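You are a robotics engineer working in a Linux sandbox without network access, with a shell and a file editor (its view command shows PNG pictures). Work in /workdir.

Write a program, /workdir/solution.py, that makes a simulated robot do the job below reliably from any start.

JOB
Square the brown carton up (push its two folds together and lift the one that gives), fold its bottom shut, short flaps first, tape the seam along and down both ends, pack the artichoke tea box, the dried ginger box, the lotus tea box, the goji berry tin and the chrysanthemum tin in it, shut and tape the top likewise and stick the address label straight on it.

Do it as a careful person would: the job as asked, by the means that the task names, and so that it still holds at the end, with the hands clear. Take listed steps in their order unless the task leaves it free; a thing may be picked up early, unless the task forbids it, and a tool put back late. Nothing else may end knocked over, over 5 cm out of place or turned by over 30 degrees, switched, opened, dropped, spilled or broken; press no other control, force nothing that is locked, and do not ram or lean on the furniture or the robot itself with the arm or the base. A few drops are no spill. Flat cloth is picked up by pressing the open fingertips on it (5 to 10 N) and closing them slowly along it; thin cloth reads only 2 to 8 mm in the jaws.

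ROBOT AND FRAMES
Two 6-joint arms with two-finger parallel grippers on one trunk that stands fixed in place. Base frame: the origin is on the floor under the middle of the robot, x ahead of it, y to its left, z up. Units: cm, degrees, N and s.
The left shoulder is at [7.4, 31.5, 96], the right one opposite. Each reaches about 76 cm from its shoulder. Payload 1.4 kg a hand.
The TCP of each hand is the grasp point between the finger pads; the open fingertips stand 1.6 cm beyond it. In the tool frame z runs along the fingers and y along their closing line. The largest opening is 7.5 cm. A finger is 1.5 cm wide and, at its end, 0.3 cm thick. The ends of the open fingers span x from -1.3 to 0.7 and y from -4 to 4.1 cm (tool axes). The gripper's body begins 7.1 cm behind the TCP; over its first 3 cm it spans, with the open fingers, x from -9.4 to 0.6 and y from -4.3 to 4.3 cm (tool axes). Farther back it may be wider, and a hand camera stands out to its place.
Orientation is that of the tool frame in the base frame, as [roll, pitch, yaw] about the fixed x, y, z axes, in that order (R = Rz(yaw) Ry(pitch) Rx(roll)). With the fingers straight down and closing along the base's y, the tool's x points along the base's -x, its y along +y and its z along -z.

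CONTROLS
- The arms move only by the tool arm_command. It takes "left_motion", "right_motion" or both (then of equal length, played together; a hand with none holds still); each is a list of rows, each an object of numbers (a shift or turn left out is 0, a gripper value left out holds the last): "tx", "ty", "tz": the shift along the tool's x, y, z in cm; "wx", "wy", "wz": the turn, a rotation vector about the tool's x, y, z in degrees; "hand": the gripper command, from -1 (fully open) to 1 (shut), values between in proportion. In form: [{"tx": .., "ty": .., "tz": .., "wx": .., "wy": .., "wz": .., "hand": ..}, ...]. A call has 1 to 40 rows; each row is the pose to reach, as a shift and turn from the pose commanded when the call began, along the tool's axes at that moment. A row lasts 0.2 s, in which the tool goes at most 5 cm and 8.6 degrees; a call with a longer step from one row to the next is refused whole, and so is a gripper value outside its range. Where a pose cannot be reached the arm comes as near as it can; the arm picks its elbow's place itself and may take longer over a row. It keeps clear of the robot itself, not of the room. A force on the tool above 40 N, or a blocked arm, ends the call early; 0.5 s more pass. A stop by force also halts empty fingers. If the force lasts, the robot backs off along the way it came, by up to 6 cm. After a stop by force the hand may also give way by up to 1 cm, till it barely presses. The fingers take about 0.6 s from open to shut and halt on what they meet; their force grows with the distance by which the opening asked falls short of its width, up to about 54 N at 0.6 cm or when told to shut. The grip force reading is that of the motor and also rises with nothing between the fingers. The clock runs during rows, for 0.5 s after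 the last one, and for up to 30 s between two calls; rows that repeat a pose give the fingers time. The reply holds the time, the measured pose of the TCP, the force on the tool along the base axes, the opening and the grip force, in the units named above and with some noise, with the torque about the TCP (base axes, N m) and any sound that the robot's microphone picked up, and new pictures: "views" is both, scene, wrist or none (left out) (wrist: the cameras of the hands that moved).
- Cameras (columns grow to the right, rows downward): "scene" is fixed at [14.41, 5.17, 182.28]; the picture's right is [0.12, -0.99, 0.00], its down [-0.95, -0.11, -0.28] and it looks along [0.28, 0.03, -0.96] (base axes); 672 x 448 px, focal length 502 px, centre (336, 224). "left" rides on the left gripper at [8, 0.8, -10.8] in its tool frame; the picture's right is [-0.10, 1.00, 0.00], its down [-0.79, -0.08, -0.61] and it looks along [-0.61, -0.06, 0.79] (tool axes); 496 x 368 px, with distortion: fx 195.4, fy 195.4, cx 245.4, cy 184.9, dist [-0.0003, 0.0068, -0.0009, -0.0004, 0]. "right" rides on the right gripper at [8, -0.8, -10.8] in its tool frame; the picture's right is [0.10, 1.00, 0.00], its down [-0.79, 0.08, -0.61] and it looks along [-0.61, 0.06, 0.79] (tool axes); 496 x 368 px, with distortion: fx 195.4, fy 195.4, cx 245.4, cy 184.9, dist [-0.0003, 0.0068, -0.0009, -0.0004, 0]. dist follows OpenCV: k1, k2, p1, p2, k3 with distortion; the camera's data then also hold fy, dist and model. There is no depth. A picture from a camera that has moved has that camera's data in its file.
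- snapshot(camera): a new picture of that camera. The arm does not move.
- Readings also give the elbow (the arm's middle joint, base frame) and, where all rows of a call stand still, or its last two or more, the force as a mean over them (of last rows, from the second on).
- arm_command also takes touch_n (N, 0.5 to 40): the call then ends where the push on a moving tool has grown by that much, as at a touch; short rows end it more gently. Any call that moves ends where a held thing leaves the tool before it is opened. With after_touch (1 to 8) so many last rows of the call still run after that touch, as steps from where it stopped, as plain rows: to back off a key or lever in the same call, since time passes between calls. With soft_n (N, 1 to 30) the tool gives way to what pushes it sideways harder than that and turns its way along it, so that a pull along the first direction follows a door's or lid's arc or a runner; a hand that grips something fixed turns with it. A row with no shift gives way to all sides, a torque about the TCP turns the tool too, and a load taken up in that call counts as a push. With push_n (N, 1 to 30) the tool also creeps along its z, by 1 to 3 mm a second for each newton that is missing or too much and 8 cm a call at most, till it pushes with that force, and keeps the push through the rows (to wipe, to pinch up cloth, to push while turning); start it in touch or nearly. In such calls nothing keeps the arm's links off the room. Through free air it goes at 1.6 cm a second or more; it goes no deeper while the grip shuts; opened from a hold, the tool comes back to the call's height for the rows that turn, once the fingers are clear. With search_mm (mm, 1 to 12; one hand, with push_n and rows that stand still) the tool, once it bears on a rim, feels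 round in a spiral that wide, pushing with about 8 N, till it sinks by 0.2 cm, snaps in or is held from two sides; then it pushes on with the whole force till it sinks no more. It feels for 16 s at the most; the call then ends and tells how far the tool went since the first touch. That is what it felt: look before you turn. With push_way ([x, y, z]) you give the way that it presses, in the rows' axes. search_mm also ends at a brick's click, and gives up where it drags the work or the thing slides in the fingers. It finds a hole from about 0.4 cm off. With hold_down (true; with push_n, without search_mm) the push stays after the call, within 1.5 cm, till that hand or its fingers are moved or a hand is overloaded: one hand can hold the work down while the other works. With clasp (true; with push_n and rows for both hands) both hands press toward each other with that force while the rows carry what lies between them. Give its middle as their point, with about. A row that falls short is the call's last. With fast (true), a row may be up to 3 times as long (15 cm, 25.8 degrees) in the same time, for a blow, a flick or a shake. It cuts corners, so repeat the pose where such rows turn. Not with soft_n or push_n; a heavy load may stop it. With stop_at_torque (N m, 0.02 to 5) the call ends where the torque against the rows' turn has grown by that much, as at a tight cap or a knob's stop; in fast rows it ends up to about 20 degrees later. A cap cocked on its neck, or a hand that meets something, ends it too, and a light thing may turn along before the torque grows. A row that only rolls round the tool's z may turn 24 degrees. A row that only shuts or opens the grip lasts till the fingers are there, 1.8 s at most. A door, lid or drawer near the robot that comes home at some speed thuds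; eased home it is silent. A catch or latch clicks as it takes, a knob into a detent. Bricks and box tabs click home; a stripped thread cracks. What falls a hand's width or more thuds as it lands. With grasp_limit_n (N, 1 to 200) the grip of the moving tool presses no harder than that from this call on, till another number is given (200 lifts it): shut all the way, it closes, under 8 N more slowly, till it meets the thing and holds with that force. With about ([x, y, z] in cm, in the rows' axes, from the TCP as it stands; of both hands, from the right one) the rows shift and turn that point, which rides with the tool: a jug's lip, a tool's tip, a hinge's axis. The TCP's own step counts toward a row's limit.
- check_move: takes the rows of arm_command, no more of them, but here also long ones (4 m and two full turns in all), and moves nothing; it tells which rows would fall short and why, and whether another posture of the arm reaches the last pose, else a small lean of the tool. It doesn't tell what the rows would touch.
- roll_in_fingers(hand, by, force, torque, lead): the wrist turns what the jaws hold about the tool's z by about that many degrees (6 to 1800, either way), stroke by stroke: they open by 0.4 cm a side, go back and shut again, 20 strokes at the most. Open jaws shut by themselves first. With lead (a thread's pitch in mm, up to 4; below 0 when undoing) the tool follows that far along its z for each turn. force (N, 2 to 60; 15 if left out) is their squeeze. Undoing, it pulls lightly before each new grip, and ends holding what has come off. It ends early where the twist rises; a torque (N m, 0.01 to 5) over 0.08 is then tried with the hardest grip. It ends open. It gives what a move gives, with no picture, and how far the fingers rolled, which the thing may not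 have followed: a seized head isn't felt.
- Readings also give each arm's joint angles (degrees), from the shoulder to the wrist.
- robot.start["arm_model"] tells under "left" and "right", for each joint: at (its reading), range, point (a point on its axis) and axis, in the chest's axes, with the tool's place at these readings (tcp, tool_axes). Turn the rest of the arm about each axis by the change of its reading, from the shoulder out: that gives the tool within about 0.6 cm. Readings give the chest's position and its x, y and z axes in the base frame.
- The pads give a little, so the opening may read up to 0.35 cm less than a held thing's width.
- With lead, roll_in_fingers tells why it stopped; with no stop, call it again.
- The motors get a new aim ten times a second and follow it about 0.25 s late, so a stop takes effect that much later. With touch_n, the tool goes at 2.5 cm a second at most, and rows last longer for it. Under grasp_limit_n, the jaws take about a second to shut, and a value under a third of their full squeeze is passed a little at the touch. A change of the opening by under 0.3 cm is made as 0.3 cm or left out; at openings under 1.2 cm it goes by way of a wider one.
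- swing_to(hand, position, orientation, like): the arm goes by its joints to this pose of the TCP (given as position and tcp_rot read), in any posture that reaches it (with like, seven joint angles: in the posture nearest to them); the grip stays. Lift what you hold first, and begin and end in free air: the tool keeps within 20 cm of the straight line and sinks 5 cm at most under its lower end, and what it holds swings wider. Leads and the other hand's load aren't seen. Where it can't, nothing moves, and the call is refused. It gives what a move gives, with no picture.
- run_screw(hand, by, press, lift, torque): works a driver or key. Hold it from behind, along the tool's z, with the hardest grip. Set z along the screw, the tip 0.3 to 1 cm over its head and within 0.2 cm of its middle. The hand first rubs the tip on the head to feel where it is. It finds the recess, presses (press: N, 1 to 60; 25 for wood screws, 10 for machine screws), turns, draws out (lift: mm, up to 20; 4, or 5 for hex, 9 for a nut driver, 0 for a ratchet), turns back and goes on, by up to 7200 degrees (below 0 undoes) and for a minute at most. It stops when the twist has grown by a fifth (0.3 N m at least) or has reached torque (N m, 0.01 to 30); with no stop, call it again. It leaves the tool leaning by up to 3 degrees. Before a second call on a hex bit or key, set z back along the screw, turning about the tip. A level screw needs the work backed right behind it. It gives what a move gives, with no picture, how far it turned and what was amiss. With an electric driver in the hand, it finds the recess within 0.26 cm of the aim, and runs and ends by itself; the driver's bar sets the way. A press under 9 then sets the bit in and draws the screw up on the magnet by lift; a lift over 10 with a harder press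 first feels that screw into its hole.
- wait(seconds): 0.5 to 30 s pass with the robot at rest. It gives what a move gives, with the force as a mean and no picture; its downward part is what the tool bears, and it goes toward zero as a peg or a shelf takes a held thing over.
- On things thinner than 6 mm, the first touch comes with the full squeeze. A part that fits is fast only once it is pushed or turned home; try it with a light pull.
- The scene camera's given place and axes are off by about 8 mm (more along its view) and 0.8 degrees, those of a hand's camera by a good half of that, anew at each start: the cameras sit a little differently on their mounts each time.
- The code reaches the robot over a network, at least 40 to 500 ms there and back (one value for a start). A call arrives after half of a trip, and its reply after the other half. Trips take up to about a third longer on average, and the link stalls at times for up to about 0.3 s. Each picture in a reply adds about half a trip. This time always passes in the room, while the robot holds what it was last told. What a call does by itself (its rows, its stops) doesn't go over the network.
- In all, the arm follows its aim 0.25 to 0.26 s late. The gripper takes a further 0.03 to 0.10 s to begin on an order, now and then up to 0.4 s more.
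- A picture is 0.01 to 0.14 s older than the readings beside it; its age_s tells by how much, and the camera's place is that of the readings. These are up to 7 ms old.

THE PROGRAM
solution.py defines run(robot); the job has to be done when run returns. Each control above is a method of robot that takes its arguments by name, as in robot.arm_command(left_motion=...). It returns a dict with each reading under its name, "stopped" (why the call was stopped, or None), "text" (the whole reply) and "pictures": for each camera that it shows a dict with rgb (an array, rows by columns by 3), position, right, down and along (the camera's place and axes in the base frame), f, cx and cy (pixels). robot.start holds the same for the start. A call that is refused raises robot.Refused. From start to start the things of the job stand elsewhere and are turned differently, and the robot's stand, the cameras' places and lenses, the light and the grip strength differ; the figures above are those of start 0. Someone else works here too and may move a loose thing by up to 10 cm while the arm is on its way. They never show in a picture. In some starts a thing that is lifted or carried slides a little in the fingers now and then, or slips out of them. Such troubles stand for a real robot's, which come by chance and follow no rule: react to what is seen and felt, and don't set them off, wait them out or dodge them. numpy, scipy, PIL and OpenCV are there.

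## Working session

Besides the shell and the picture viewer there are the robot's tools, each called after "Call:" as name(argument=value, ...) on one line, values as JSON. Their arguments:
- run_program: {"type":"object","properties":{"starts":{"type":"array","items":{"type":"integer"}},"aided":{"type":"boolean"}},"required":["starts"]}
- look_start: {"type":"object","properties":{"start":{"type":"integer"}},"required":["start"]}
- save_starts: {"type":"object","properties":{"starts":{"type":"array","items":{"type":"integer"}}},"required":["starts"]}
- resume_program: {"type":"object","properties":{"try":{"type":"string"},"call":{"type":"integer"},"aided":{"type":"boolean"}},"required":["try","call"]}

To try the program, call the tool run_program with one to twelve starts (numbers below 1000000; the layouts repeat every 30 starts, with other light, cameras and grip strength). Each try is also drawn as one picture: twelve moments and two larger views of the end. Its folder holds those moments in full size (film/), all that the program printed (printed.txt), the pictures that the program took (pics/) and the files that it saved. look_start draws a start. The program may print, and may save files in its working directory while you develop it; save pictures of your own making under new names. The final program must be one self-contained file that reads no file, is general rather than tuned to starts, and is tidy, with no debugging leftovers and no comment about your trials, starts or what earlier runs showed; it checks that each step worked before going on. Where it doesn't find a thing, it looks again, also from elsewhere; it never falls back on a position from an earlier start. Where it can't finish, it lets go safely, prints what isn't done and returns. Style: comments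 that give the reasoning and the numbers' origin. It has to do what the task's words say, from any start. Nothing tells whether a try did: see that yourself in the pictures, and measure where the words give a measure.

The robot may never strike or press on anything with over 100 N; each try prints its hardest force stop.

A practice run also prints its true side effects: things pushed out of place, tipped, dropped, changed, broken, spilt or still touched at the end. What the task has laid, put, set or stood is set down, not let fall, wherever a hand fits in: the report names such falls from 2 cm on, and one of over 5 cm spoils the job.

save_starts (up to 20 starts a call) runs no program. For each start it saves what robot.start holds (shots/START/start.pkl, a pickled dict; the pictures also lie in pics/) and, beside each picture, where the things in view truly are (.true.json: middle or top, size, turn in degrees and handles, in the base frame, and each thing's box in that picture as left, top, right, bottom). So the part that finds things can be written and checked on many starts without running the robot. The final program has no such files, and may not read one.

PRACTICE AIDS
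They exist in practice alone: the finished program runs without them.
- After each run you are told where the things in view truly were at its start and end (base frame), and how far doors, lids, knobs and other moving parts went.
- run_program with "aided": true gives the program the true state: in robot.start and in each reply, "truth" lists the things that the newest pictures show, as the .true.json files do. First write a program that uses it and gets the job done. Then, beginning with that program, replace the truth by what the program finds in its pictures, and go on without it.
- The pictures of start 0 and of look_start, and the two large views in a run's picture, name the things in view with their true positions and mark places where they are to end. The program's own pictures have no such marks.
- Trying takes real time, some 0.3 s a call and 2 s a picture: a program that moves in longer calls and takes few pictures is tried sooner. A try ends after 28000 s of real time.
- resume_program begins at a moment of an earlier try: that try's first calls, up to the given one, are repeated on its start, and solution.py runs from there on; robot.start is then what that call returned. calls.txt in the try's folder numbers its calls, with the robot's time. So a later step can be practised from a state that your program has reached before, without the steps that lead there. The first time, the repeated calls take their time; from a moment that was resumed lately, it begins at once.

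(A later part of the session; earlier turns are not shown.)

```bash
cd /workdir && cat src/g_job.py | sed -n 262,560p
```

```text
        return self.ease_at(floors, hands, shape, [LEFT_FOLD - 4 * X, -LEFT_FOLD - 4 * X])

    def square(self):
        for force in (17, 22, 27):
            if self.carton.shear < 8:
                self.drag_into_place()
            if abs(self.carton.shear - 90) > 12:
                self.push_folds(force)
            if abs(self.carton.shear - 90) < 12:
                return
        raise Trouble('the carton does not stay square')

    def drag_into_place(self):
        """The hands need room beside both folds."""
        arms = self.arms
        goal, best = self.best_place(self.ease_to_square, self.carton.floor.toward(spot(41, -1, 0), 0.5))
        for _ in range(4):
            floor = self.carton.floor
            if self.ease_to_square([floor])[0] > min(0.6 * best, best - 0.3, 1.5):
                return
            self.approach(SHUT, **{s: dragging(floor, s, 7) for s in SIDES})
            floor = self.carton.floor
            way = self.drag_way(floor, goal)
            arms.try_move(**{s: [dragging(floor, s, 2), dragging(floor, s, -0.6)] for s in SIDES}, speed=10)
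            pressed = {s: [dragging(floor, s).pushing(-4.5 * Z)] for s in SIDES}
            for place in way:
                for s in SIDES:
                    pose = dragging(place, s)
                    slide = pose.p - pressed[s][-1].p
                    pressed[s].append(pose.pushing(2.4 * slide / max(norm(slide), 0.3) - 4.5 * Z))
            arms.try_move(**pressed, speed=8, spin=15)
            arms.move(**{s: [Pose(arms.pose(s).p, arms.goal[s].R) + up * Z for up in (0, 7)] for s in SIDES})
            self.carton.place = goal @ Pose(-WIDE / 2 * Y)
            self.see()

    def drag_way(self, start, goal):
        """Straight, or round a corner if the flat carton would brush something."""
        shape, ways = Carton(Pose(-WIDE / 2 * Y)).points(), []
        for along_x, along_y, turned in ((0.5, 0.5, 0.5), (1, 0, 0), (1, 0, 1), (0, 1, 0), (0, 1, 1), (0, 0, 1)):
            via = Pose(start.p + (goal.p - start.p) * [along_x, along_y, 0], start.toward(goal, turned).R)
            ways.append([start.toward(via, 0.5), via, via.toward(goal, 0.5), goal])
        eases = [min(self.ease_at(way, [], shape).min(), 1.5) for way in ways]
        return ways[int(np.argmax(eases))]

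    def push_folds(self, force):
        """Push the folds together and lift the right one; then bend the walls past square, as they spring back."""
        arms, floor, start = self.arms, self.carton.floor, self.carton.shear if self.carton.shear > 8 else FLAT
        pitch = max((12, 19, 26), key=lambda pitch: min(self.ease_to_push([floor], pitch)[0], 2))
        note('pitch', pitch, '%.1f' % self.ease_to_push([floor], pitch)[0])  #D

        def both(left, right, shear, push, down=0):
            return dict(left=floor @ at_left_fold(left, push, 2), right=floor @ at_right_fold(right, shear, push, down, pitch))

        def beside(left, right, *ups):
            return dict(left=[floor @ at_left_fold(left + Y + up * Z) for up in ups],
                        right=[floor @ at_right_fold(right - Y + up * Z, start, pitch=pitch) for up in ups])

        def tips_at():
            return [floor.inv() @ arms.tip(side) for side in SIDES]

        def back_off():
            arms.move(**beside(left, right, 0.5, 7), speed=10)
            self.see(others=self.maybe)

        left, right = LEFT_FOLD, RIGHT_FOLD
        self.approach(dict(left=0, right=SPACER), **{s: poses[0] for s, poses in beside(left, right, 6).items()})
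        floor = self.carton.floor
        self.maybe = [Carton(floor @ Pose(-WIDE / 2 * cos(shear) * Y), shear=shear) for shear in (FLAT, 15, 30, 50, 70, 90)]
        if start == FLAT:  # the folds are 3 mm thin, so the fingertips take their height from the table
            arms.try_move(**beside(left, right, 2, -0.9), speed=4)
            left, right = (vec(*fold[:2], tip[2]) for fold, tip in zip((left, right), tips_at()))
            show(self, 'landed', f1(left), f1(right))  #D
            if left[2] > LEFT_FOLD[2] + 0.7 or right[2] > RIGHT_FOLD[2] + 0.8 + 0.7 * sin(pitch):
                return back_off()
            arms.try_move(**both(left, right, FLAT, 3, 2), speed=5)
            arms.try_move(**both(left, right, FLAT, 6), speed=5)
            left, right = tips_at()
            show(self, 'touch', f1(left), f1(right))  #D
            for shear, push in ((10, 10), (11, force), (20, 0.7 * force), (35, 8)):
                arms.try_move(**both(left, right, shear, push, push * sin(shear) / 2.5), speed=6, rest=2 if shear < 20 else 0)
                nearer = norm(left - right) - norm(np.subtract(*tips_at()))
                show(self, 'th%d' % shear, 'span %.2f' % nearer)  #D
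                if nearer > 3:  # a finger has slipped over its fold
                    break
            if not 0.9 < nearer < 3:  # the folds come 1.7 cm nearer if it has opened this far
                arms.try_move(**both(left, right, FLAT, 2), speed=8)
                return back_off()
        else:
            arms.try_move(**beside(left, right, 2, 0), speed=4)
            arms.try_move(**both(left, right, start, 3), speed=4)
        rising = [both(left, right, *stage) for stage in ((35, 8, 1.8), (55, 5.6, 3.6), (75, 4.8, 4.2), (90, 4.5, 4.6)) if stage[0] >= min(start, 90)]
        arms.try_move(**{s: [poses[s] for poses in rising] for s in SIDES}, speed=8)
        self.overbend(floor, left, right)

    def overbend(self, floor, left, right):
        """With a fingertip at each fold of the squared carton; left and right are where they met the flat one."""
        arms = self.arms
        floor, _ = self.best_place(self.ease_to_overbend, floor)
        arms.try_move(left=floor @ at_left_fold(left, 5.5, 1), right=floor @ at_right_fold(right, 90, 3.5, 4.6), speed=6, spin=10)
        show(self, 'shift')  #D

        def leaning(shear, onward, inward):
            return floor @ at_right_fold(right, shear, onward * sin(shear) + inward * cos(shear), inward * sin(shear) - onward * cos(shear))

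        # From here the right hand's own weight on the wall keeps the carton from sliding.
        arms.try_move(left=floor @ at_left_fold(left, 2, 1), right=leaning(100, 2.5, 7), speed=6)
        arms.move(left=[floor @ at_left_fold(left + [0, 1, 1]), floor @ at_left_fold(left + [0, 4, 9])], speed=12)
        self.world.carton = Carton(floor @ Pose(-WIDE / 2 * cos(100) * Y), shear=100)
        arms.travel(left=REST['left'])
        arms.try_move(right=[leaning(shear, 2.5, inward) for shear, inward in ((112, 5), (125, 4), (135, 3.5))], speed=8)
        show(self, 'over')  #D
        arms.wait(8)  # the creases give a little more with time
        arms.move(right=[floor @ at_right_fold(right, shear, 0, down) for shear, down in ((125, 3), (112, 2), (100, 1.5), (90, 1))]
                  + [floor @ at_right_fold(right + [0, -4, 4], 90)], speed=8)
        self.world.carton = Carton(floor, shear=90)
        self.see(others=self.maybe)

    # ------------------------------------------------------------ turning the carton

    def ease_to_work(self, places, upright):
        """For all that is done to the standing carton."""
        carton = Carton(Pose(), lying=False, shear=90)
        carton.flaps['lower', 'near'] = 90 * upright
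        rim, shut, gun = carton.rim, hand_balls(0), np.vstack([hand_balls(2.2), np.c_[GUN_GRIP.inv() @ GUN_BALLS[:, :3], GUN_BALLS[:, 3]]])
        edge = rim.inv() @ Pose(-(WIDE / 2 + CARD) * X)
        over, ahead = hanging(rim.p[2])
        stood = [edge @ lifting(90, 87, along, reach=rim.p[2]) + X for along in (4.5, 9.5)] + [edge @ lifting(over, 87, reach=rim.p[2]) + (ahead, 0, 3)]
        taping = [(gun_over(*station[:3]) @ GUN_GRIP).pushing(GUN_WEIGHT * Z) for station in (*TAPE_RIGHT[1:3], *TAPE_LEFT[2:4], TAPE_LEFT[6], TAPE_LEFT[-2])]
        hands = [('left', shut, [folding_short('left', 0, off=2), holding_short(9.5), holding_near(), rolling('left', 40), rolling('right', 0, 4)]),
                 ('right', shut, [folding_short('right', 0, off=2), rolling('near', 0, 4), rolling('near', 60), rolling('far', 0, 4), rolling('far', 60),
                                  pressing('near'), pressing('far'), bracing('top', 3), bracing('left', 3)] + stood)]
        if upright:
            hands.append(('left', shut, [packing(slot, up) for slot in SLOTS['box'] + SLOTS['tin'] for up in (0, 5, OVER_FLAPS)]))
        else:
            hands += [(s, shut, [rim.inv() @ laying_down(Pose(), Pose())[0] @ clasping(s, off=2)]) for s in SIDES]
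        swept = np.vstack([carton.points(), beads((-10.5, -11, 3), (-10.5, 11, 3), 0, 5), beads((10, -11, 10), (10, 11, 10), 0, 5)])  # as it swings
        corners = [(-8.5, -4, 0), (0, -12, 0), (8.5, -12, 0)]  # the nearest corner may stand over the table's edge
        with_gun = self.ease_at(places, [('left', gun, [rim @ p for p in taping])], swept, without=['tape gun', *(GOODS if upright else ())])
        others = self.ease_at(places, [(s, b, [rim @ p for p in poses]) for s, b, poses in hands], swept, corners)
        # At the right end the arms come near each other. The robot judges that by their aims, and wants 4.7 cm between these balls.
        bodies = [self.arms.chain[s].body(self.arms.chain[s].solve(self.arms.aims(s, [place @ rim @ pose for place in places])), balls)
                  for s, balls, pose in (('left', shut, taping[1]), ('right', shut, bracing('right', 0, 10)))]
        return np.min([with_gun, others, gap_between(*bodies) - 4.7], axis=0)

    def stand_bottom_up(self):
        self.stand_up(False)

    def stand_upright(self):
        self.stand_up(True)

    def stand_up(self, upright):
        """Lift the lying carton by its upper flap till it hangs, and set it down on its far end."""
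        if not self.carton.lying:
            return
        if abs(self.carton.shear - 90) > 12:
            self.square()
        arms = self.arms
        place = self.site = self.best_place(lambda places: self.ease_to_work(places, upright), spot(42, 1, -37), (2, 2, 4))[0]
        beyond = HIGH / 2 + (CARD / 2 if upright else FLAP)
        reach = beyond + HIGH / 2
        self.approach(dict(right=5), left=REST['left'], right=self.carton.place @ Pose(beyond * X) @ lifting(0, 0, 10.5, 30, reach) + 2 * Z)
        self.maybe = [self.carton.copy(), self.carton.copy(place=place @ Pose(-(WIDE / 2 + beyond) * X)), self.carton.copy(place=place, lying=False)]
        start, end = self.carton.place @ Pose(beyond * X), place @ Pose(-(WIDE / 2 + CARD - 0.6) * X)
        arms.move(right=start @ lifting(0, 0, 4.3, 30, reach), speed=8)
        arms.move(right=start @ lifting(0, 15, 4.3, 30, reach), opening=dict(right=2), speed=8)
        arms.move(right=start @ lifting(0, 30, reach=reach), opening=dict(right=0), rest=3)
        show(self, 'pinch')  #D
        if not 0.1 < arms.width('right') < 0.8:
            raise Trouble('the flap is not between the fingers')
        arms.try_move(right=self.way_up(start, end, reach), speed=10, spin=(40, 40, 40, 40, 20), rest=3)
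        show(self, 'hang', 'red tape gun')  #D
        arms.try_move(right=[(end @ lifting(tilt, 87, reach=reach)).pushing(-1.5 * Z) for tilt in (73, 81, 90)], speed=8)
        show(self, 'down')  #D
        arms.try_move(right=end @ lifting(90, 87, reach=reach), opening=dict(right=2.5), rest=3)
        arms.move(right=end @ lifting(90, 87, 9.5, reach=reach), speed=10)
        self.carton.place, self.carton.lying = place, False
        self.see(others=self.maybe)
        if self.carton.lying:
            raise Trouble('the carton has not stood up')

    def way_up(self, start, end, reach):
        """While it tilts, its far edge drags on the table. Dragged sideways it would shear, so as much
        of that as the arm's reach allows is left for when it hangs. start and end are places of that edge."""
        def ease(places):
            sideways = [abs(start.toward(place, 0.5).R[:, 1] @ (place.p - start.p)) for place in places]
            return np.minimum(self.ease_at(places, [('right', hand_balls(0), [tilting[-1], hung + 3 * X])], shape), 1) - 0.15 * np.array(sideways)

        (over, ahead), shares = hanging(reach), (0.33, 0.66, 1)
        tilting = [lifting(over * share, 30 + 57 * share, reach=reach) for share in shares]
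        hung, top = tilting[-1] + 2.7 * Z, math.hypot(reach, WIDE) * Z
        tilted = Pose(R=turn(over * Y)) @ start.inv() @ self.carton.place
        swung = Pose(top + (3, 0, 2.7), turn((75 - over) * Y)) @ Pose(-top) @ tilted
        shape = np.vstack([self.carton.copy(place=place).points() for place in (tilted, swung)])
        clear, _ = self.best_place(ease, end @ Pose((ahead - 3) * X))
        note('  clear', f1((start.toward(clear, .5).R.T @ (clear.p - start.p))[:2]), 'was', f1((start.toward(end, .5).R.T @ (end @ ((ahead - 3) * X) - start.p))[:2]))  #D
        return [start.toward(clear, share) @ pose for share, pose in zip(shares, tilting)] + [clear @ (hung + 3 * X), end @ (hung + ahead * X)]

    def ease_to_lay(self, start, ends):
        edge, reach = Pose((HIGH + CARD) / 2 * X), HIGH + CARD / 2
        ways = [laying_down(start, end) for end in ends]
        hands = [(s, hand_balls(0), [[point @ clasping(s) for point in way] + [way[-1] @ clasping(s, off=2)] for way in ways]) for s in SIDES]
        lying = self.carton.copy(place=Pose())
        lying.turn_over()
        lift = [('right', hand_balls(5), [edge @ lifting(0, 0, along, 30, reach) for along in (4.3, 10.5)])]
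        feet = [(-HIGH / 2 - FLAP, y, 0) for y in (-8, 8)]
        return np.minimum(self.ease(hands), self.ease_at(ends, lift, lying.points(), feet))

    def lay_down(self):
        """Clasp the ends, lift, tip it away and let it down. The hands cannot turn all the way
        with it, so for the last third it stands on its edge and turns between them."""
        if self.carton.lying:
            return
        arms, start = self.arms, self.carton.place
        end, _ = self.best_place(lambda ends: self.ease_to_lay(start, ends), spot(start.p[0] + 6, start.p[1] - 5, -18))
        self.approach(SHUT, **{s: laying_down(start, end)[0] @ clasping(s, off=2.5) for s in SIDES})
        way, lying = laying_down(self.carton.place, end), self.carton.copy(place=end)
        lying.turn_over()
        self.maybe = [self.carton.copy(), self.carton.copy(place=end @ Pose(-15 * X)), lying.copy()]
        arms.try_move(**{s: [way[0] @ clasping(s, off=0.5), way[0] @ clasping(s, 2), way[0] @ clasping(s, 10.5)] for s in SIDES}, speed=4, rest=2)
        show(self, 'clasp')  #D
        arms.try_move(**{s: [point @ clasping(s, 10.5) for point in way[1:]] for s in SIDES}, speed=7, spin=25)
        film(self); show(self, 'laid')  #D
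        arms.move(**{s: [way[-1] @ clasping(s), way[-1] @ clasping(s, off=2.5)] for s in SIDES}, speed=5)
        self.world.carton = lying
        arms.move(**{s: [way[-1] @ clasping(s, off=3) + up * Z for up in (0, 5)] for s in SIDES}, speed=10)
        self.see(others=self.maybe)
        if not self.carton.lying:
            raise Trouble('the carton has not tipped over')

    # ------------------------------------------------------------ folding

    def flap(self, wall):
        return self.carton.flaps['upper', wall]

    def fold_shut(self):
        """Ends with the right hand holding both long flaps down."""
        self.taped = False
        if min(self.flap('left'), self.flap('right')) < 50 and max(self.flap('near'), self.flap('far')) < 18:
            self.fold_short_flaps()
        self.fold_long_flaps()

    def pinch(self, side, wall):
        """From over a flap's edge."""
        self.arms.move(**{side: [self.carton.rim_at(wall) @ rolling(wall, self.flap(wall), back) for back in (4, 0)]}, speed=7)
        if not 0.1 < self.arms.grip(side, 0) < 0.8:
            raise Trouble('the %s flap is not between the fingers' % wall)
        show(self, 'pinched')  #D

    def roll(self, side, wall, angle, force=0):
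        """Turn a pinched flap in. At the end the hand takes up so much of its spring."""
        poses = [rolling(wall, a, force=-3 * Z) for a in np.linspace(self.flap(wall), angle, 5)[1:]]
        if force:
            poses[-1] = rolling(wall, angle, force=-force * flap_normal(wall, angle))
        self.arms.try_move(**{side: [self.carton.rim_at(wall) @ pose for pose in poses]}, speed=6, spin=24)
        self.carton.set_flaps(angle, wall)
        show(self, 'rolled ' + wall)  #D

    def lag(self, side, normal):
        """How far a fingertip has stayed behind, along a direction in the carton's axes."""
        return (self.arms.tip(side) - self.arms.goal[side] @ TIP) @ self.carton.rim.R @ normal

    def fold_short_flaps(self):
        """Crease each in the fingers: pushed, a new crease shoves the light carton away. Then push both
        at once, so that the pushes cancel, and well past flat: they spring back by two fifths."""
        arms = self.arms
        for wall in ('right', 'left'):
            if self.flap(wall) < 11:
                self.approach(dict(left=4, right=0), left=self.carton.rim_at(wall) @ rolling(wall, self.flap(wall), 5), right=REST['right'])
                self.pinch('left', wall)
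                self.carton.place = self.site  # the flap is a handle by which to put it back where there is most room
                rim = self.carton.rim_at(wall)
                arms.try_move(left=rim @ rolling(wall, self.flap(wall)), speed=5, spin=15)
                self.roll('left', wall, 40)
                arms.move(left=[rim @ rolling(wall, angle) for angle in (31, 22)], speed=8, spin=30)
                arms.grip('left', 2.5)
                arms.move(left=rim @ rolling(wall, 22, 4.5), speed=10)
                self.carton.set_flaps(18, wall)
        before = min(self.flap('left'), self.flap('right'))
        self.approach(SHUT, **{s: self.carton.rim @ folding_short(s, before, off=3.5) for s in SIDES})
        rim, force = self.carton.rim, dict.fromkeys(SIDES, 4.0)
        arms.move(**{s: [rim @ folding_short(s, before, off=off) for off in (1.2, -0.2)] for s in SIDES}, speed=5)
        for angle in (max(45, before + 15), 85, 126):
            for _ in range(3):
                arms.try_move(**{s: [rim @ folding_short(s, a, force[s]) for a in ((before + angle) / 2, angle)] for s in SIDES}, speed=7)
                lags, before = {s: self.lag(s, flap_normal(s, angle)) for s in SIDES}, angle
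                force = {s: float(np.clip(force[s] + 1.3 * lags[s], 2, 10)) for s in SIDES}  # the arms give 1 cm to 1.3 N
                show(self, 'short%d' % angle, f1(force.values()))  #D
                if max(lags.values()) < 0.7:
                    break
            if max(lags.values()) > 2.5:
                raise Trouble('a short flap jams')
        arms.move(**{s: [rim @ folding_short(s, 100, force[s] / 2), rim @ folding_short(s, 70), rim @ folding_short(s, 60, off=2),
                         rim @ folding_short(s, 60, off=2) + 6 * Z] for s in SIDES}, speed=10)
        self.carton.set_flaps(66, 'left', 'right')

    def fold_long_flaps(self):
        """A long flap jams on short flaps that stand up, so the left hand holds those down
        until the near flap lies on them, and then the near flap until the far one is down too."""
        arms, force = self.arms, 6.5
```

```bash
cd /workdir && cat src/g_job.py | sed -n 560,854p
```

```text
        arms, force = self.arms, 6.5
        if self.flap('near') < 36:
            self.approach(dict(left=7.5, right=4), SIDES, left=self.carton.rim @ holding_short(10), right=self.carton.rim @ rolling('near', self.flap('near'), 5))
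            if min(self.flap('left'), self.flap('right')) < 45:
                raise Trouble('a short flap has not folded')
            rim = self.carton.rim
            arms.try_move(left=[rim @ holding_short(4), rim @ holding_short(0, 2.5)], speed=7)
            self.pinch('right', 'near')
            self.roll('right', 'near', 40)
            film(self)  #D
            arms.move(left=[rim @ holding_short(2), rim @ holding_short(7)], speed=12)
            self.turn_down('near', force)
        else:
            self.approach(dict(left=0, right=BOTH), left=self.carton.rim @ holding_near(12), right=self.carton.rim @ pressing('near', self.flap('near')) + 5 * Z)
            rim = self.carton.rim
        force = self.press_home('near', force)
        arms.move(left=[rim @ holding_near(5), rim @ holding_near(1.5)], opening=dict(left=0), speed=12)
        arms.try_move(left=[rim @ holding_near(), rim @ holding_near(0, force + 1)], speed=5)
        far = self.flap('far')
        arms.move(right=[rim @ pressing('near'), rim @ pressing('near') + 9 * Z,
                         rim @ (rolling('far', far, 5) if far < 36 else pressing('far', far) + 4 * Z)], opening=dict(right=4 if far < 36 else BOTH), speed=12)
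        self.carton.set_flaps(90, 'left', 'right', 'near')
        self.see(scan=['near'])
        if self.flap('near') < 72:
            raise Trouble('the near flap has come up again')
        if far < 36:
            self.pinch('right', 'far')
            self.turn_down('far', force)
        self.press_home('far', force)
        arms.try_move(left=[rim @ holding_near(), rim @ holding_near(8)], right=self.carton.rim @ pressing('far', 90, 11), speed=8)
        self.carton.set_flaps(90, *OUT)
        self.see(scan=['near', 'far'])
        if min(self.flap('near'), self.flap('far')) < 72:
            raise Trouble('the long flaps are not held down')
        self.carton.set_flaps(90, *OUT)
        self.flaps_held = True

    def turn_down(self, wall, force):
        """The hand cannot turn all the way with a pinched flap. From 60 degrees on a push no longer shoves
        the carton, so there it opens and turns back, which brings the inner finger out from under the flap."""
        self.roll('right', wall, 60, 0.8 * force)
        for angle, hand, opening in ((60, 32, 1.8), (66, 0, BOTH)):
            self.arms.try_move(right=self.carton.rim @ rolling(wall, angle, 0, -force * flap_normal(wall, angle), hand, opening), opening=dict(right=opening))
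        self.carton.set_flaps(66, wall)
        film(self); show(self, 'unrolled')  #D

    def press_home(self, wall, force):
        """Gives the force that it took."""
        start = self.flap(wall)
        way = [(angle, np.interp(angle, (46, 66), (0.3, 1))) for angle in np.linspace(start, 90, 4)]
        for _ in range(3):
            self.arms.try_move(right=[self.carton.rim @ pressing(wall, angle, share * force) for angle, share in way], speed=6)
            lag, way = self.lag('right', Z), way[-1:]
            show(self, wall + '90', '%.1f' % force)  #D
            if lag < 0.4:
                break
            force = min(force + 0.8 + 1.3 * lag, 11)
        if abs(lag) > 1.2:  # it jams, or the finger has slipped off
            raise Trouble('the %s flap does not go down' % wall)
        return force

    # ------------------------------------------------------------ taping

    def take_gun(self):
        arms = self.arms
        self.reach_for('tape gun', 'left', 5, lambda: [GUN_GRIP + up * Z for up in (9, 4.5, 0)])
        if abs(arms.grip('left', 0, grasp_limit_n=200) - GRIPPED['tape gun']) > 0.5:
            arms.grip('left', 5)
            raise Trouble('the tape gun is not between the fingers')
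        self.hold('tape gun', 'left', GUN_GRIP, GUN_BALLS)
        arms.load['left'] = GUN_WEIGHT * Z, GUN_GRIP.inv() @ GUN_BALANCE
        self.eyes.doubt('left arm', (0, 0.7, 0.7, 0.7, 0.3, 0.3))  # the load bends the arm beyond what the motors feel
        arms.move(left=arms.goal['left'] + 9 * Z, speed=10)

    def with_gun(self, y, z, lean, onward=0, down=0):
        """The left hand's pose for a place of the roller, however the gun sits in the fingers."""
        gun = self.world.places['tape gun']
        return self.carton.rim @ (gun_over(y, z, lean) @ gun.inv()).pushing((0, onward, -down), gun.p)

    def gun_aloft(self, y, z, lean):
        return self.carton.rim @ aloft(self.carton.rim.inv() @ self.with_gun(y, z, lean))

    def roller(self):
        return self.carton.rim.inv() @ self.eyes.place('tape gun').p

    def bring_gun(self, opening=None, **goals):
        was = self.world.places['tape gun']
        self.approach(opening, **goals)
        self.check_held('tape gun')
        found = self.eyes.look_at_held('tape gun', was)
        show_look(self, 'tape gun')  #D
        far, round_ = (self.world.places['tape gun'] @ GUN_GRIP).gap(Pose())
        if not found or far > 3 or round_ > 15:
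            raise Trouble('the tape gun has slid in the fingers')

    def tape(self):
        """A short piece holds the flaps, so that the right hand can get out of the way of the whole strip."""
        if not self.flaps_held and not self.taped:
            self.fold_shut()
        if self.flaps_held or not self.check_tape():
            self.take_gun()
            if self.flaps_held:
                self.tack()
            self.lay_strip()
            self.put_back('tape gun')
            if not self.check_tape():
                raise Trouble('the tape does not cover the seam and both ends')

    def check_flaps(self):
        """The long flaps come up together, and the pictures may show it of only one."""
        self.taped = min(self.flap('near'), self.flap('far')) > 72
        self.carton.set_flaps(90, *OUT)
        if not self.taped:
            raise Trouble('the tape does not hold the flaps')

    def too_low(self):
        """By how much the roller is lower than the joints tell; for when it bears on the top."""
        return np.clip(self.roller()[2] - TOP, -1, 2)

    def tack(self):
        arms, gun = self.arms, self.with_gun
        self.bring_gun(left=self.gun_aloft(2, TOP + 4, 15))
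        arms.try_move(left=[gun(2, TOP + 3, 15), gun(2, TOP + 0.2, 15), gun(2, TOP + 0.5, 15, 0, 5)], speed=(8, 4, 4), rest=2)
        top = TOP + self.too_low()
        arms.try_move(left=[gun(9, top, 18, 1, 5), gun(9.4, top + 1, 18), gun(9.4, top + 13, 20), self.gun_aloft(9.4, TOP + 4, 20)],
                      speed=(4, 4, 8, 14))  # the tape tears on the blade once 12 cm hang free
        arms.move(right=[self.carton.rim @ pressing('far') + up * Z for up in (0, 5)], speed=5)
        self.flaps_held = False
        self.see(scan=['near', 'far'])
        self.check_flaps()

    def run_gun(self, stations, raised=0):
        poses = [self.with_gun(y, z + raised, lean, onward, down) for y, z, lean, onward, down, _ in stations]
        last = [self.gun_aloft(END - 2, TOP + 4, 25)] * (stations is TAPE_LEFT)
        return self.arms.try_move(left=poses + last, speed=[station[-1] for station in stations] + [16] * len(last))

    def brace(self, before, stretch):
        way = [bracing(before), bracing(before, 1.5)] if before else []
        way += [bracing(stretch, 1.2), bracing(stretch, -0.3), bracing(stretch, 0, 10)]
        self.arms.move(right=[self.carton.rim @ pose for pose in way], speed=7)

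    def lay_strip(self):
        """The first two stretches end with the roller on the top, which then bears the gun."""
        arms, before, raised = self.arms, None, 0
        self.bring_gun(dict(right=0), left=self.gun_aloft(-3, TOP + 4, 12), right=self.carton.rim @ bracing('right', 3))
        for stretch, stations in dict(right=TAPE_RIGHT, top=TAPE_TOP, left=TAPE_LEFT).items():
            self.brace(before, stretch)
            done, before = self.run_gun(stations, raised), stretch
            show(self, 'ran ' + stretch, f1(self.roller()))  #D
            self.check_held('tape gun')
            _, y, z = self.roller()
            if not done or z < TOP - 1.8 or y < stations[-1][0] - 1.2 and stretch != 'left':  # it may catch on a corner
                arms.try_move(left=[arms.pose('left') + 12 * Z, self.gun_aloft(0, TOP + 6, 20)], speed=10)  # tears the tape off
                raise Trouble('the roller has left its way')
            raised = raised or self.too_low()
        arms.move(right=[self.carton.rim @ bracing('left', up) for up in (0, 3)], speed=8)

    def check_tape(self):
        """In turn each hand looks at its end wall; the scene camera sees the top past one or the other."""
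        top, tails = np.array([(x, y, CARD / 2) for x in (-0.8, 0.8) for y in range(-10, 11, 2)]), []
        seam = np.full(len(top), np.nan)
        for side in ('right', 'left'):
            wall, rim = OUT[side] * (LONG / 2 + CARD), self.carton.rim
            self.approach(SHUT, ['near', 'far'], **{**REST, side: self.viewpoint(side, rim @ (wall - 2 * Z), rim.R @ OUT[side])})
            self.check_flaps()
            rim = self.carton.rim
            aside, tail = rim.R @ (4.8 * X), wall + [(x, 0, -z) for x in (-0.6, 0.6) for z in (1, 2, 3)]
            seam = np.fmax(seam, self.eyes.tint(rim @ top, aside, Z))
            tails.append(self.eyes.tint(rim @ tail, aside, rim.R @ OUT[side]))
            note('  tail', side, digits(self.eyes.tint(rim @ (wall + [(0, 0, -z) for z in np.arange(0.5, 8, 0.5)]), aside, rim.R @ OUT[side])))  #D
        note('tape', *map(digits, (seam, *tails[::-1])))  #D
        return all((tint < 0.1).mean() < 0.15 for tint in (seam, *tails))  # tape gives 0.3, and half of that where it glares

    # ------------------------------------------------------------ packing

    def pack_next(self):
        """The nearest first, as the hand reaches over its place for the others."""
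        shoulder, self.taped = self.arms.chain['left'].points[0], False
        name = min((name for name in GOODS if name not in self.packed), key=lambda name: norm(self.world.places[name].p - shoulder))
        if not self.in_carton(name):
            self.put_in(name, SLOTS['box' if GOODS[name] is BOX else 'tin'][sum(GOODS[other] is GOODS[name] for other in self.packed)])
        self.packed.append(name)
        if len(self.packed) == len(GOODS):  # from here on they are hidden
            self.world.places = {name: place for name, place in self.world.places.items() if name not in GOODS}

    def way_to(self, name, pitch):
        """Across a box or a tin, from the easiest side. Out of reach, the hand comes a little
        askew, which the box follows as the fingers shut, and if need be it leans toward it."""
        pose, size = self.world.places[name], GOODS[name]
        yaws = np.add.outer((0, 180), (-20, -10, 0, 10, 20)).ravel() if size is BOX else range(0, 360, 15)
        ways = np.array([(yaw, lean) for yaw in yaws for lean in range(-30, 31, 5)])
        grasps = [Pose(GRIP_UP * Z, turn(yaw * Z) @ turn(lean * X) @ tool(0, pitch)) @ Pose(PAD * (pitch == 0) * X) for yaw, lean in ways]
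        leads = [[grasp @ Pose(-7 * Z) + 3 * Z, grasp + 4.5 * Z, grasp] for grasp in grasps]  # the camera looks along the fingers
        poses = [pose @ step for lead in leads for step in (*lead, lead[-1] + 7 * Z)]
        blocks = self.world.room(without=[name]) + list(self.carton.plates().values())
        eases = self.arms.ease('left', poses, blocks, hand_balls(size[1] + 1.6)).reshape(-1, 4).min(1)
        pick = int(np.argmax(np.minimum(eases, 1.5) - 0.04 * abs(ways[:, 1]) - 0.015 * abs(wrap(ways[:, 0], 180)) * (size is BOX)))
        note('grasp', name, ways[pick], 'ease %.1f' % eases[pick])  #D
        return leads[pick]

    def in_carton(self, name):
        x, y, z = self.carton.rim.inv() @ self.world.places[name].p
        return name in GOODS and abs(x) < WIDE / 2 and abs(y) < LONG / 2 and z < 0

    def put_in(self, name, slot):
        arms = self.arms
        arms.travel(right=REST['right'])
        grip = self.reach_for(name, 'left', 7.2, lambda: self.way_to(name, slot[2]))
        width = arms.grip('left', 0, grasp_limit_n=12)
        if not 3.6 < width < 6.2:
            arms.grip('left', 7.2, grasp_limit_n=200)
            raise Trouble('the %s is not between the fingers' % name)
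        show(self, 'grip', name)  #D
        self.hold(name, 'left', grip, beads(*np.outer((-1, 1), X) * (GOODS[name][0] - GRIPPED[name]) / 2, 2.9, 2))
        arms.try_move(left=arms.goal['left'] + 7 * Z, speed=10)
        self.check_held(name)
        self.approach(left=self.carton.rim @ packing(slot, OVER_FLAPS))
        self.check_held(name)
        rim = self.carton.rim
        arms.try_move(left=[rim @ packing(slot, up) for up in (OVER_FLAPS - 1, 11, 5)], speed=10)
        film(self); show(self, 'in', name)  #D
        arms.try_move(left=rim @ packing(slot, -0.4), speed=5, rest=1)
        show(self, 'set', name)  #D
        set_down = arms.width('left') > GRIPPED[name] - 1
        self.release(name, rim @ Pose([slot[0], slot[1], FLOOR + BOX[2] / 2], turn(90 * Z)))
        arms.grip('left', max(arms.width('left'), GRIPPED[name]) + 0.8, grasp_limit_n=200)
        arms.try_move(left=[rim @ packing(slot, up) for up in (5, 11, OVER_FLAPS)], speed=12)
        seen_inside = self.eyes.look_at(name, 'scene', 'left', within=5) and self.in_carton(name)
        show_look(self, name); show(self, 'out', name)  #D
        if not set_down and not seen_inside:  # it is dark in there, so the fingers' word is enough
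            self.seek(name)
            raise Trouble('the %s has slipped out' % name)

    # ------------------------------------------------------------ the label

    def way_to_label(self):
        blocks = self.world.room(without=['address label', 'label feeder']) + list(self.carton.plates().values())
        poses = [self.world.places['address label'] @ (grip + shift) for grip in LABEL_GRIPS for shift in (0 * X, -4 * X, 8 * Z - 4 * X)]
        eases = self.arms.ease('right', poses, blocks, hand_balls(3)).reshape(-1, 3).min(1)
        note('grasp label', int(np.argmax(np.minimum(eases, 1.5))), 'ease %.1f' % eases.max())  #D
        return [LABEL_GRIPS[int(np.argmax(np.minimum(eases, 1.5)))] - back * X for back in (4.5, 2, 0)]

    def take_label(self):
        arms, name = self.arms, 'address label'
        arms.travel(left=REST['left'])
        grip = self.label_grip = self.reach_for(name, 'right', 3.5, self.way_to_label)
        label = self.world.places[name]
        arms.grip('right', 0)
        show(self, 'label', name)  #D
        arms.try_move(right=[label @ (grip + shift) for shift in ((-0.5, 0, 1.5), (-2, 0, 5), (-4, 0, 9))], speed=5)
        self.hold(name, 'right', tilted(grip, 102), np.vstack([beads((-4, y, 0), (4.5, y, 0), 2, 3) for y in (-2, 2)]))  # it droops by 12 degrees
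        self.eyes.doubt(name, (0.5, 0.5, 0.5, 8, 0, 3))
        show(self, 'peeled', name)  #D
        self.eyes.take('scene', 'right')
        bare = self.eyes.shows('dark', label @ np.array([(x, y, 0) for x in (1, 3, 5) for y in (-2.5, 0, 2.5)]), Z)
        note('feeder', bare.round(1))  #D
        if (bare > 0.5).sum() < 3 <= (bare < 0.5).sum():
            self.release(name, label)
            raise Trouble('the label is still on the feeder')

    def stick_label(self):
        """The label clings to the lower finger, so the left hand holds it down while that one draws out."""
        arms, name = self.arms, 'address label'
        if name not in self.world.holder:
            self.take_label()
        grip = self.label_grip
        self.approach(dict(left=0), left=self.carton.rim @ smoothing(9, 0, 7), right=self.carton.rim @ labelling(grip, 10))
        rim = self.carton.rim
        show(self, 'over', name)  #D
        arms.try_move(right=[rim @ labelling(grip, up) for up in (4, 2, 1, 0)], speed=5)
        film(self, 'scene', 'left'); show(self, 'down', name)  #D
        arms.try_move(left=[rim @ smoothing(3, 0, 3), rim @ smoothing(3, 0), rim @ smoothing(3, 0, 0, 6)], speed=6, rest=2)
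        show(self, 'held', name)  #D
        arms.try_move(right=rim @ labelling(grip, 0.5), opening=dict(right=1.2), rest=2)
        arms.try_move(right=[rim @ Pose(shift) @ labelling(grip, 0.5) for shift in ((0, -3, 0.2), (0, -6, 1.5), (0, -8, 6))], speed=4)
        self.release(name, rim @ LABEL_PLACE)
        arms.try_move(left=[rim @ smoothing(3, 0), rim @ smoothing(3, 0, 4)], speed=8)
        film(self, 'scene', 'left', 'right'); show(self, 'free', name)  #D

    def smooth_label(self):
        """By dabs: a rubbing fingertip would drag the carton along."""
        arms, name = self.arms, 'address label'
        self.approach(SHUT, left=self.carton.rim @ smoothing(3, 0, 5), right=REST['right'])
        rim = self.carton.rim
        arms.move(left=[rim @ smoothing(*dab, up, force) for dab in DABS for up, force in ((1.2, 0), (0, 6), (0, 6), (1.2, 0))], speed=8)
        show(self, 'smoothed', name)  #D
        arms.move(left=rim @ smoothing(0, 0, 8))
        self.approach(**REST)
        self.world.places[name] = self.carton.rim @ LABEL_PLACE
        found = self.eyes.look_at(name, *CAMERAS, within=5)
        show_look(self, name)  #D
        off, crooked = (self.carton.rim @ LABEL_PLACE).gap(self.world.places[name])
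        note('label off %.1f crooked %.1f' % (off, crooked), found)  #D
        if not found or off > 3 or crooked > 8:
            raise Trouble('the label does not lie straight on the carton')
```

```bash
cd /workdir && cat src/c_move.py src/b_arm.py
```

```text
# ---------------------------------------------------------------- moving the arms

STIFFNESS = vec(80, 80, 80, 10, 10, 10)  # N m per radian, from how far the tool gives under a known force
ROW_S = 0.2
CLEAR, APART = 3, 7  # gaps kept on the way: to things, and between the arms (the robot itself halts at 5)


class Trouble(Exception):
    """A step has not worked."""


def other(side):
    return 'right' if side == 'left' else 'left'


class Arms:
    """Moves the arms to poses in the base frame. The joints are soft, so the pose sent (the
    aim) lies beyond the pose wanted (the goal) by what the push and the load will bend them."""

    def __init__(self, robot, obstacles):
        self.robot, self.obstacles, self.reply = robot, obstacles, robot.start
        self.chain = {s: Chain(robot.start, s) for s in SIDES}
        self.fault = {s: np.zeros(6) for s in SIDES}  # what the joints' readings are off by; the cameras find it
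        self.read = {s: self.reading(s) for s in SIDES}
        self.goal, self.aim = dict(self.read), dict(self.read)
        self.adrift = set()  # arms whose aim the robot has changed on its own
        self.load = dict.fromkeys(SIDES)  # a weight as an upward force, and its point in the tool frame
        self.held = dict.fromkeys(SIDES, np.zeros((0, 4)))  # balls in the tool frame
        self.dice = np.random.default_rng(0)

    def call(self, control, **args):
        try:
            self.reply = getattr(self.robot, control)(**args)
        except self.robot.Refused as refusal:
            raise Trouble('the robot has refused a move: %s' % refusal)
        self.read = {s: self.reading(s) for s in SIDES}
        trace(self, control, self.reply)  #D
        return self.reply

    def reading(self, side):
        angles = self.reply[side + '_tcp_rot']
        return Pose(self.reply[side + '_position'], Rotation.from_euler('xyz', angles, degrees=True).as_matrix())

    def pose(self, side):
        """Where the tool truly is."""
        chain, q = self.chain[side], np.array(self.reply[side + '_joint angles'])[JOINTS]
        read, true = chain.poses([q, q + self.fault[side]])
        return true @ read.inv() @ self.read[side]

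    def tip(self, side):
        return self.pose(side) @ TIP

    def width(self, side):
        return self.reply[side + '_width']

    def hand(self, side):
        return np.vstack([hand_balls(self.width(side)), self.held[side]])

    def balls(self, side, pose):
        return self.chain[side].body(self.chain[side].solve([pose]), self.hand(side))

    def aims(self, side, goals):
        chain, aims = self.chain[side], []
        for goal, q in zip(goals, chain.solve(goals)):
            now, bend = chain.pose(q), -self.fault[side]
            for force, at in filter(None, (goal.push, self.load[side])):
                points, axes = chain.links(q)
                bend = bend + np.degrees(np.cross(axes, (now @ at - points) / 100) @ force / STIFFNESS)
            aims.append(chain.pose(q + bend) @ now.inv() @ goal)
        return aims

    def move(self, **args):
        if not self.try_move(**args):
            raise Trouble('an arm was held up')

    def try_move(self, speed=20, spin=40, opening=None, late=False, rest=0, **args):
        """Straight lines through the poses given as left= and right= (cm/s and degrees/s, for all or for each), then so
        many rows of rest. The fingers take their opening at once, or late. Tells whether the arms went all the way."""
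        goals = {s: args.pop(s) for s in SIDES if s in args}
        goals = {s: [g] if isinstance(g, Pose) else g for s, g in goals.items()}
        ways = {s: self.aims(s, g) for s, g in goals.items()}
        rows = {s: [self.aim[s]] for s in ways}
        for k, (pace, rate, _) in enumerate(np.broadcast(speed, spin, range(max(map(len, ways.values()))))):
            legs = {s: (rows[s][-1], way[min(k, len(way) - 1)]) for s, way in ways.items()}
            far, round_ = np.max([a.gap(b) for a, b in legs.values()], axis=0)
            count = max(1, math.ceil(max(far / pace, round_ / rate) / ROW_S - 1e-6))
            for s, (a, b) in legs.items():
                rows[s] += [a.toward(b, (i + 1) / count) for i in range(count)]
        rows = {s: r[1:] + r[-1:] * rest for s, r in rows.items()}
        count = len(next(iter(rows.values())))
        for first in range(0, count, 40):
            part = {s: r[first:first + 40] for s, r in rows.items()}
            reply = self.call('arm_command', **{s + '_motion': [self.row(s, pose, None if late and k < count - 3 else opening)
                                                                for k, pose in enumerate(part[s], first)] for s in part}, **args)
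            self.goal.update({s: goals[s][-1] for s in part})
            self.aim.update({s: part[s][-1] for s in part})
            if reply['stopped'] or 'out of reach' in reply['text']:
                for s in SIDES if reply['stopped'] else part:
                    self.lose_aim(s, part.get(s), reply)
                return False
        return True

    def lose_aim(self, side, rows, reply):
        """After a stop the robot keeps both tools where they are; after a row out of reach, it aims about at that row."""
        short = re.search(r'out of reach[^\n]*?row (\d+)', reply['text'])
        self.goal[side] = self.pose(side)
        if short and not reply['stopped']:
            self.aim[side] = rows[min(max(int(short[1]) - 2, 0), len(rows) - 1)]
        else:
            self.aim[side], = self.aims(side, [self.goal[side]])
        self.adrift.add(side)

    def row(self, side, pose, opening):
        step = self.aim[side].inv() @ pose
        row = dict(zip(('tx', 'ty', 'tz', 'wx', 'wy', 'wz'), map(float, np.r_[step.p, turn_of(step.R)].round(4))))
        if opening and side in opening:
            row['hand'] = float(np.clip(1 - 2 * opening[side] / 7.5, -1, 1))
        return row

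    def grip(self, side, opening, **args):
        """Under a force limit the fingers creep, so this waits till they are there or stand still."""
        for _ in range(5):
            before = self.width(side)
            self.try_move(**{side: self.goal[side]}, opening={side: opening}, rest=2, **args)
            if min(abs(self.width(side) - before) - 0.1, abs(self.width(side) - opening) - 0.5) < 0:
                break
        return self.width(side)

    def wait(self, seconds):
        self.call('wait', seconds=seconds)

    def regain_aim(self, side):
        """Rows count from the robot's aim; swing_to sets that outright. Only in free air."""
        aim, = self.aims(side, [self.goal[side]])
        with contextlib.suppress(Trouble):
            if not self.call('swing_to', hand=side, position=aim.p.tolist(), like=self.reply[side + '_joint angles'],
                             orientation=Rotation.from_matrix(aim.R).as_euler('xyz', degrees=True).tolist())['stopped']:
                self.aim[side] = aim
                self.adrift.discard(side)
                return
        self.goal[side] = self.pose(side)
        self.aim[side], = self.aims(side, [self.goal[side]])

    def travel(self, opening=None, **goals):
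        """Through free air to these poses, round whatever is in the way; both arms at once where they can.
        The fingers move only at the end, lest they shut on something in passing."""
        for _ in range(3):
            for side in sorted(self.adrift & set(goals)):
                self.regain_aim(side)
            blocks = self.obstacles()
            if len(goals) == 2 and self.together(goals, blocks, opening) or self.in_turn(goals, blocks, opening):
                astray = {s for s in goals if self.pose(s).gap(goals[s])[0] > 2.5}  # they come to rest within 1.5 cm of a true aim
                note('ASTRAY', astray) if astray else DEV.update(rest=max(DEV.get('rest', 0), *[self.pose(s).gap(goals[s])[0] for s in goals]))  #D
                if not astray:
                    return
                self.adrift |= astray
            else:  # off what it has met, or in from the end of its reach
                met = self.reply['stopped']
                for side in sorted(self.adrift & set(goals)):
                    pose = self.pose(side)
                    self.try_move(**{side: pose + (2 * Z if met else 4 * unit(self.chain[side].points[1] - pose.p))}, speed=8)
        raise Trouble('an arm cannot get where it has to go')

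    def in_turn(self, goals, blocks, opening):
        order = sorted(goals, key=lambda s: -gap_between(self.balls(s, goals[s]), self.balls(other(s), self.goal[other(s)]))[0])
        return all(self.follow({s: self.route(s, goals[s], blocks, self.balls(other(s), self.goal[other(s)]))}, opening) for s in order)

    def together(self, goals, blocks, opening):
        routes = {s: self.route(s, goals[s], blocks, None) for s in SIDES}
        count = max(rows[-1] for _, rows, _ in routes.values())
        left, right = (self.chain[s].body(resample(*routes[s][:2], count), self.hand(s)) for s in SIDES)
        gaps = gap_between(left, right)
        return gaps.min() > min(APART, gaps[0], gaps[-1]) - 0.5 and self.follow(routes, opening)

    def follow(self, routes, opening):
        count = max(rows[-1] for _, rows, _ in routes.values())
        ways = {s: self.chain[s].poses(resample(Q, rows, count))[1:-1] + [goal] for s, (Q, rows, goal) in routes.items()}
        return self.try_move(**ways, speed=24, spin=42, opening=opening, late=True)

    def route(self, side, goal, blocks, other_arm):
        """The way on which the joints turn evenly if that is free, else the best of many ways
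        over two points in between. Gives postures, the rows it takes to get to each, and the goal."""
        chain, start = self.chain[side], self.goal[side]
        ends = chain.solve([start, goal])
        best = np.linspace(*ends, 4)
        cost, = self.shortfall(side, best[None], blocks, other_arm)
        for spread in (6, 10, 14, 5, 3):
            if cost <= 0:
                break
            shifts = self.dice.normal(0, spread / 2, (40, 2, 3)) + [0, 0, 0.7 * spread]
            if spread > 5:
                bases = [start.toward(goal, share) for pair in self.dice.uniform(0, 0.35, (40, 2)) for share in (pair[0], 1 - pair[1])]
            else:
                bases, shifts = chain.poses(best[1:3]) * 40, shifts - [0, 0, 0.5 * spread]
            vias = chain.solve([base + shift for base, shift in zip(bases, shifts.reshape(-1, 3))])
            vias = np.clip(vias, chain.low + [4, 4, 10, 4, 4, 4], chain.high - 4).reshape(40, 2, 6)
            ways = np.concatenate([np.tile(ends[0], (40, 1, 1)), vias, np.tile(ends[1], (40, 1, 1))], 1)
            costs = self.shortfall(side, ways, blocks, other_arm)
            pick = np.argmin(costs + 1e-4 * np.linalg.norm(np.diff(ways, axis=1), axis=2).sum(1))
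            if costs[pick] < cost:
                best, cost = ways[pick], costs[pick]
        if cost > 0: note('route', side, 'short by %.1f' % cost)  #D
        Q = np.vstack([np.linspace(a, b, 12, endpoint=False) for a, b in zip(best, best[1:])] + [ends[1:]])
        poses = chain.poses(Q)
        steps = [a.gap(b) for a, b in zip(poses, poses[1:])]
        return Q, np.cumsum([0] + [max(far / 4.2, round_ / 7.6, 1e-6) for far, round_ in steps]), goal

    def shortfall(self, side, ways, blocks, other_arm):
        """By how much each way comes too near to anything. Near its ends it may be as near as they are."""
        shares = np.linspace(0, 1, 9, endpoint=False)[:, None]
        Q = (ways[:, :-1, None] * (1 - shares) + ways[:, 1:, None] * shares).reshape(len(ways), -1, 6)
        Q = np.concatenate([Q, ways[:, -1:]], 1)
        balls = self.chain[side].body(Q.reshape(-1, 6), self.hand(side))[:, 4:]
        gaps = [block.gap(balls) - CLEAR for block in blocks]
        if other_arm is not None:
            gaps.append(gap_between(balls, other_arm) - APART)
        gaps = np.reshape(gaps, (-1, *Q.shape[:2]))
        places = balls[:, :, :3].mean(1).reshape(*Q.shape[:2], 3)
        wanted = np.minimum(0, np.minimum(*(gaps[..., k, None] + 0.1 * np.linalg.norm(places - places[:, k, None], axis=2) for k in (0, -1))))
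        return np.maximum(wanted - 0.4 - gaps, 0).max((0, 2))

    def ease(self, side, poses, blocks, hand):
        """How comfortable poses are: the gap to things in cm, or less if a joint is near its end (8 degrees count 1 cm)."""
        chain = self.chain[side]
        Q = chain.solve(poses)
        balls = chain.body(Q, hand)[:, 4:]
        return np.min([chain.margin(Q) / 8] + [block.gap(balls) for block in blocks], axis=0)


def resample(Q, rows, count):
    at = np.linspace(0, rows[-1], max(2, math.ceil(count) + 1))
    return np.column_stack([np.interp(at, rows, q) for q in Q.T])


# ---------------------------------------------------------------- the arms' shape and reach

JOINTS = [0, 1, 3, 4, 5, 6]  # the third of the seven readings belongs to no joint
SQUARE = vec(0, 0, 90, 0, 90, 0)  # the posture with the upper arm upright and the rest pointing ahead
WRIST = vec(-4.45, 0, -16.7)  # where the last two axes cross, in the tool frame (arm model)


def beads(a, b, radius, count):
    """Balls (x, y, z, radius) in a row."""
    return np.c_[np.linspace(a, b, count), np.full(count, radius)]


def hand_balls(opening):
    """The gripper in its tool frame: two wedge-shaped fingers, the body and the camera on its stalk."""
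    balls = [beads((8, 0, -10.8), (9, 0, -12.2), 2, 2), beads((1, 0, -13), (6, 0, -13), 1, 3)]
    for s in (1, -1):
        y = s * opening / 2
        balls += [beads((-0.3, y, 1.1), (-0.3, y + s, -6), 0.8, 5), beads((-1.6, y, -0.8), (-7.6, y + s, -6), 0.8, 5),
                  beads((-8.2, 3.4 * s, -7.8), (-0.7, 3.3 * s, -8.3), 1.6, 4), [(-7.9, 3.4 * s, -7.6, 2.2)]]
    return np.vstack(balls)


class Chain:
    """Kinematics of one arm, from the robot's own arm model. Joint angles come in rows."""

    def __init__(self, start, side):
        model, chest = start['arm_model'][side], np.array(start['chest position'])
        self.zero = np.array(model['at'])[JOINTS]
        self.low, self.high = np.array(model['range'])[JOINTS].T
        self.points = np.array(model['point'])[JOINTS] + chest
        self.axes = np.array([unit(model['axis'][j]) for j in JOINTS])
        self.tcp = Pose(np.array(model['tcp']) + chest, nearest_rotation(np.array(model['tool_axes']).T))
        self.points, self.axes, self.tcp, self.zero = *self.links(SQUARE), self.pose(SQUARE), SQUARE
        _, shoulder, elbow, bend, _, _ = self.points
        wrist = self.tcp @ WRIST
        self.upper, self.fore, self.stub = norm(elbow - shoulder), norm(bend - elbow), norm(wrist - bend)
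        self.straight = math.degrees(math.asin((bend - elbow)[2] / self.fore))
        self.low[2] = self.straight + 10  # the elbow keeps some bend, so that it can still give
        # The links as the scene camera shows them, by the joint that each one follows.
        self.balls = {1: beads(shoulder + 9 * Z, elbow, 4.5, 4),
                      2: beads(elbow + [3, 0, 5], bend, 4, 6),
                      3: beads(wrist + 6 * Z, wrist, 3.6, 2),
                      4: beads(wrist + 3 * X, wrist + 6 * X, 3.4, 2)}

    def frames(self, Q):
        """For each joint, how its link has turned and shifted from the square posture."""
        angles = np.radians(np.atleast_2d(Q) - self.zero)[:, :, None, None]
        R, t, frames = np.eye(3), np.zeros(3), []
        for j, (point, axis) in enumerate(zip(self.points, self.axes)):
            K = np.cross(np.eye(3), axis)
            own = np.eye(3) + np.sin(angles[:, j]) * K + (1 - np.cos(angles[:, j])) * (K @ K)
            t, R = t + (R @ (point - own @ point)[..., None])[..., 0], R @ own
            frames.append((R, t))
        return frames

    def links(self, q):
        frames = self.frames(q)
        return (np.array([R[0] @ point + t[0] for (R, t), point in zip(frames, self.points)]),
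                np.array([R[0] @ axis for (R, _), axis in zip(frames, self.axes)]))

    def poses(self, Q):
        return [Pose(t, R) @ self.tcp for R, t in zip(*self.frames(Q)[-1])]

    def pose(self, q):
        return self.poses(q)[0]

    def solve(self, poses):
        """Joint angles for poses, elbow up. A pose too far away gets a straight elbow."""
        R, wrist = np.array([p.R for p in poses]), np.array([p @ WRIST for p in poses]) - self.points[0]
        base = np.arctan2(wrist[:, 1], wrist[:, 0])
        out = np.c_[np.cos(base), np.sin(base), 0 * base]
        along = R[:, :, 2]
        pitch = np.arctan2(-along[:, 2], (along * out).sum(1))
        sway = np.arcsin(np.clip((along * np.cross(Z, out)).sum(1), -1, 1))
        under = -np.sin(pitch)[:, None] * out - np.cos(pitch)[:, None] * Z
        roll = np.arctan2((np.cross(R[:, :, 0], under) * along).sum(1), (R[:, :, 0] * under).sum(1))
        shoulder = self.points[1] - self.points[0]
        r = np.hypot(*wrist.T[:2]) - shoulder[0] - self.stub * np.cos(pitch)
        z = wrist[:, 2] - shoulder[2] + self.stub * np.sin(pitch)
        bend = np.arccos(np.clip((r * r + z * z - self.upper ** 2 - self.fore ** 2) / (2 * self.upper * self.fore), -1, 1))
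        lean = np.arctan2(r, z) - np.arctan2(self.fore * np.sin(bend), self.upper + self.fore * np.cos(bend))
        elbow = bend + math.radians(self.straight)
        sense = np.sign(self.axes[0, 2])  # the two arms count these three joints as mirror images
        return np.degrees(np.c_[sense * base, lean, elbow, pitch - lean - elbow + np.pi / 2, np.pi / 2 - sense * sway, -sense * roll])

    def margin(self, Q):
        """Degrees left to the nearest joint limit."""
        return np.minimum(Q - self.low, self.high - Q).min(-1)

    def body(self, Q, hand):
        """The arm's balls and those given in the tool frame, as (postures, balls, 4)."""
        frames = self.frames(Q)
        parts = [*self.balls.items(), (5, np.c_[self.tcp @ hand[:, :3], hand[:, 3]])]
        centres = np.concatenate([b[:, :3] @ frames[j][0].transpose(0, 2, 1) + frames[j][1][:, None] for j, b in parts], 1)
        radii = np.concatenate([b[:, 3] for _, b in parts])
        return np.dstack([centres, np.broadcast_to(radii, centres.shape[:2])])


class Block:
    """A box to keep clear of: its middle's pose and its size."""

    def __init__(self, pose, size):
        self.pose, self.half = pose, np.asarray(size, float) / 2

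    def gap(self, balls):
        d = abs(self.pose.inv() @ balls[..., :3]) - self.half
        return (np.linalg.norm(np.maximum(d, 0), axis=-1) + np.minimum(d.max(-1), 0) - balls[..., 3]).min(-1)


def gap_between(a, b):
    """The least gap between two sets of balls, posture by posture."""
    squares = (a[..., :3] ** 2).sum(-1)[:, :, None] + (b[..., :3] ** 2).sum(-1)[:, None] - 2 * a[..., :3] @ b[..., :3].transpose(0, 2, 1)
    return (np.sqrt(np.maximum(squares, 0)) - a[:, :, None, 3] - b[:, None, :, 3]).min((1, 2))
```

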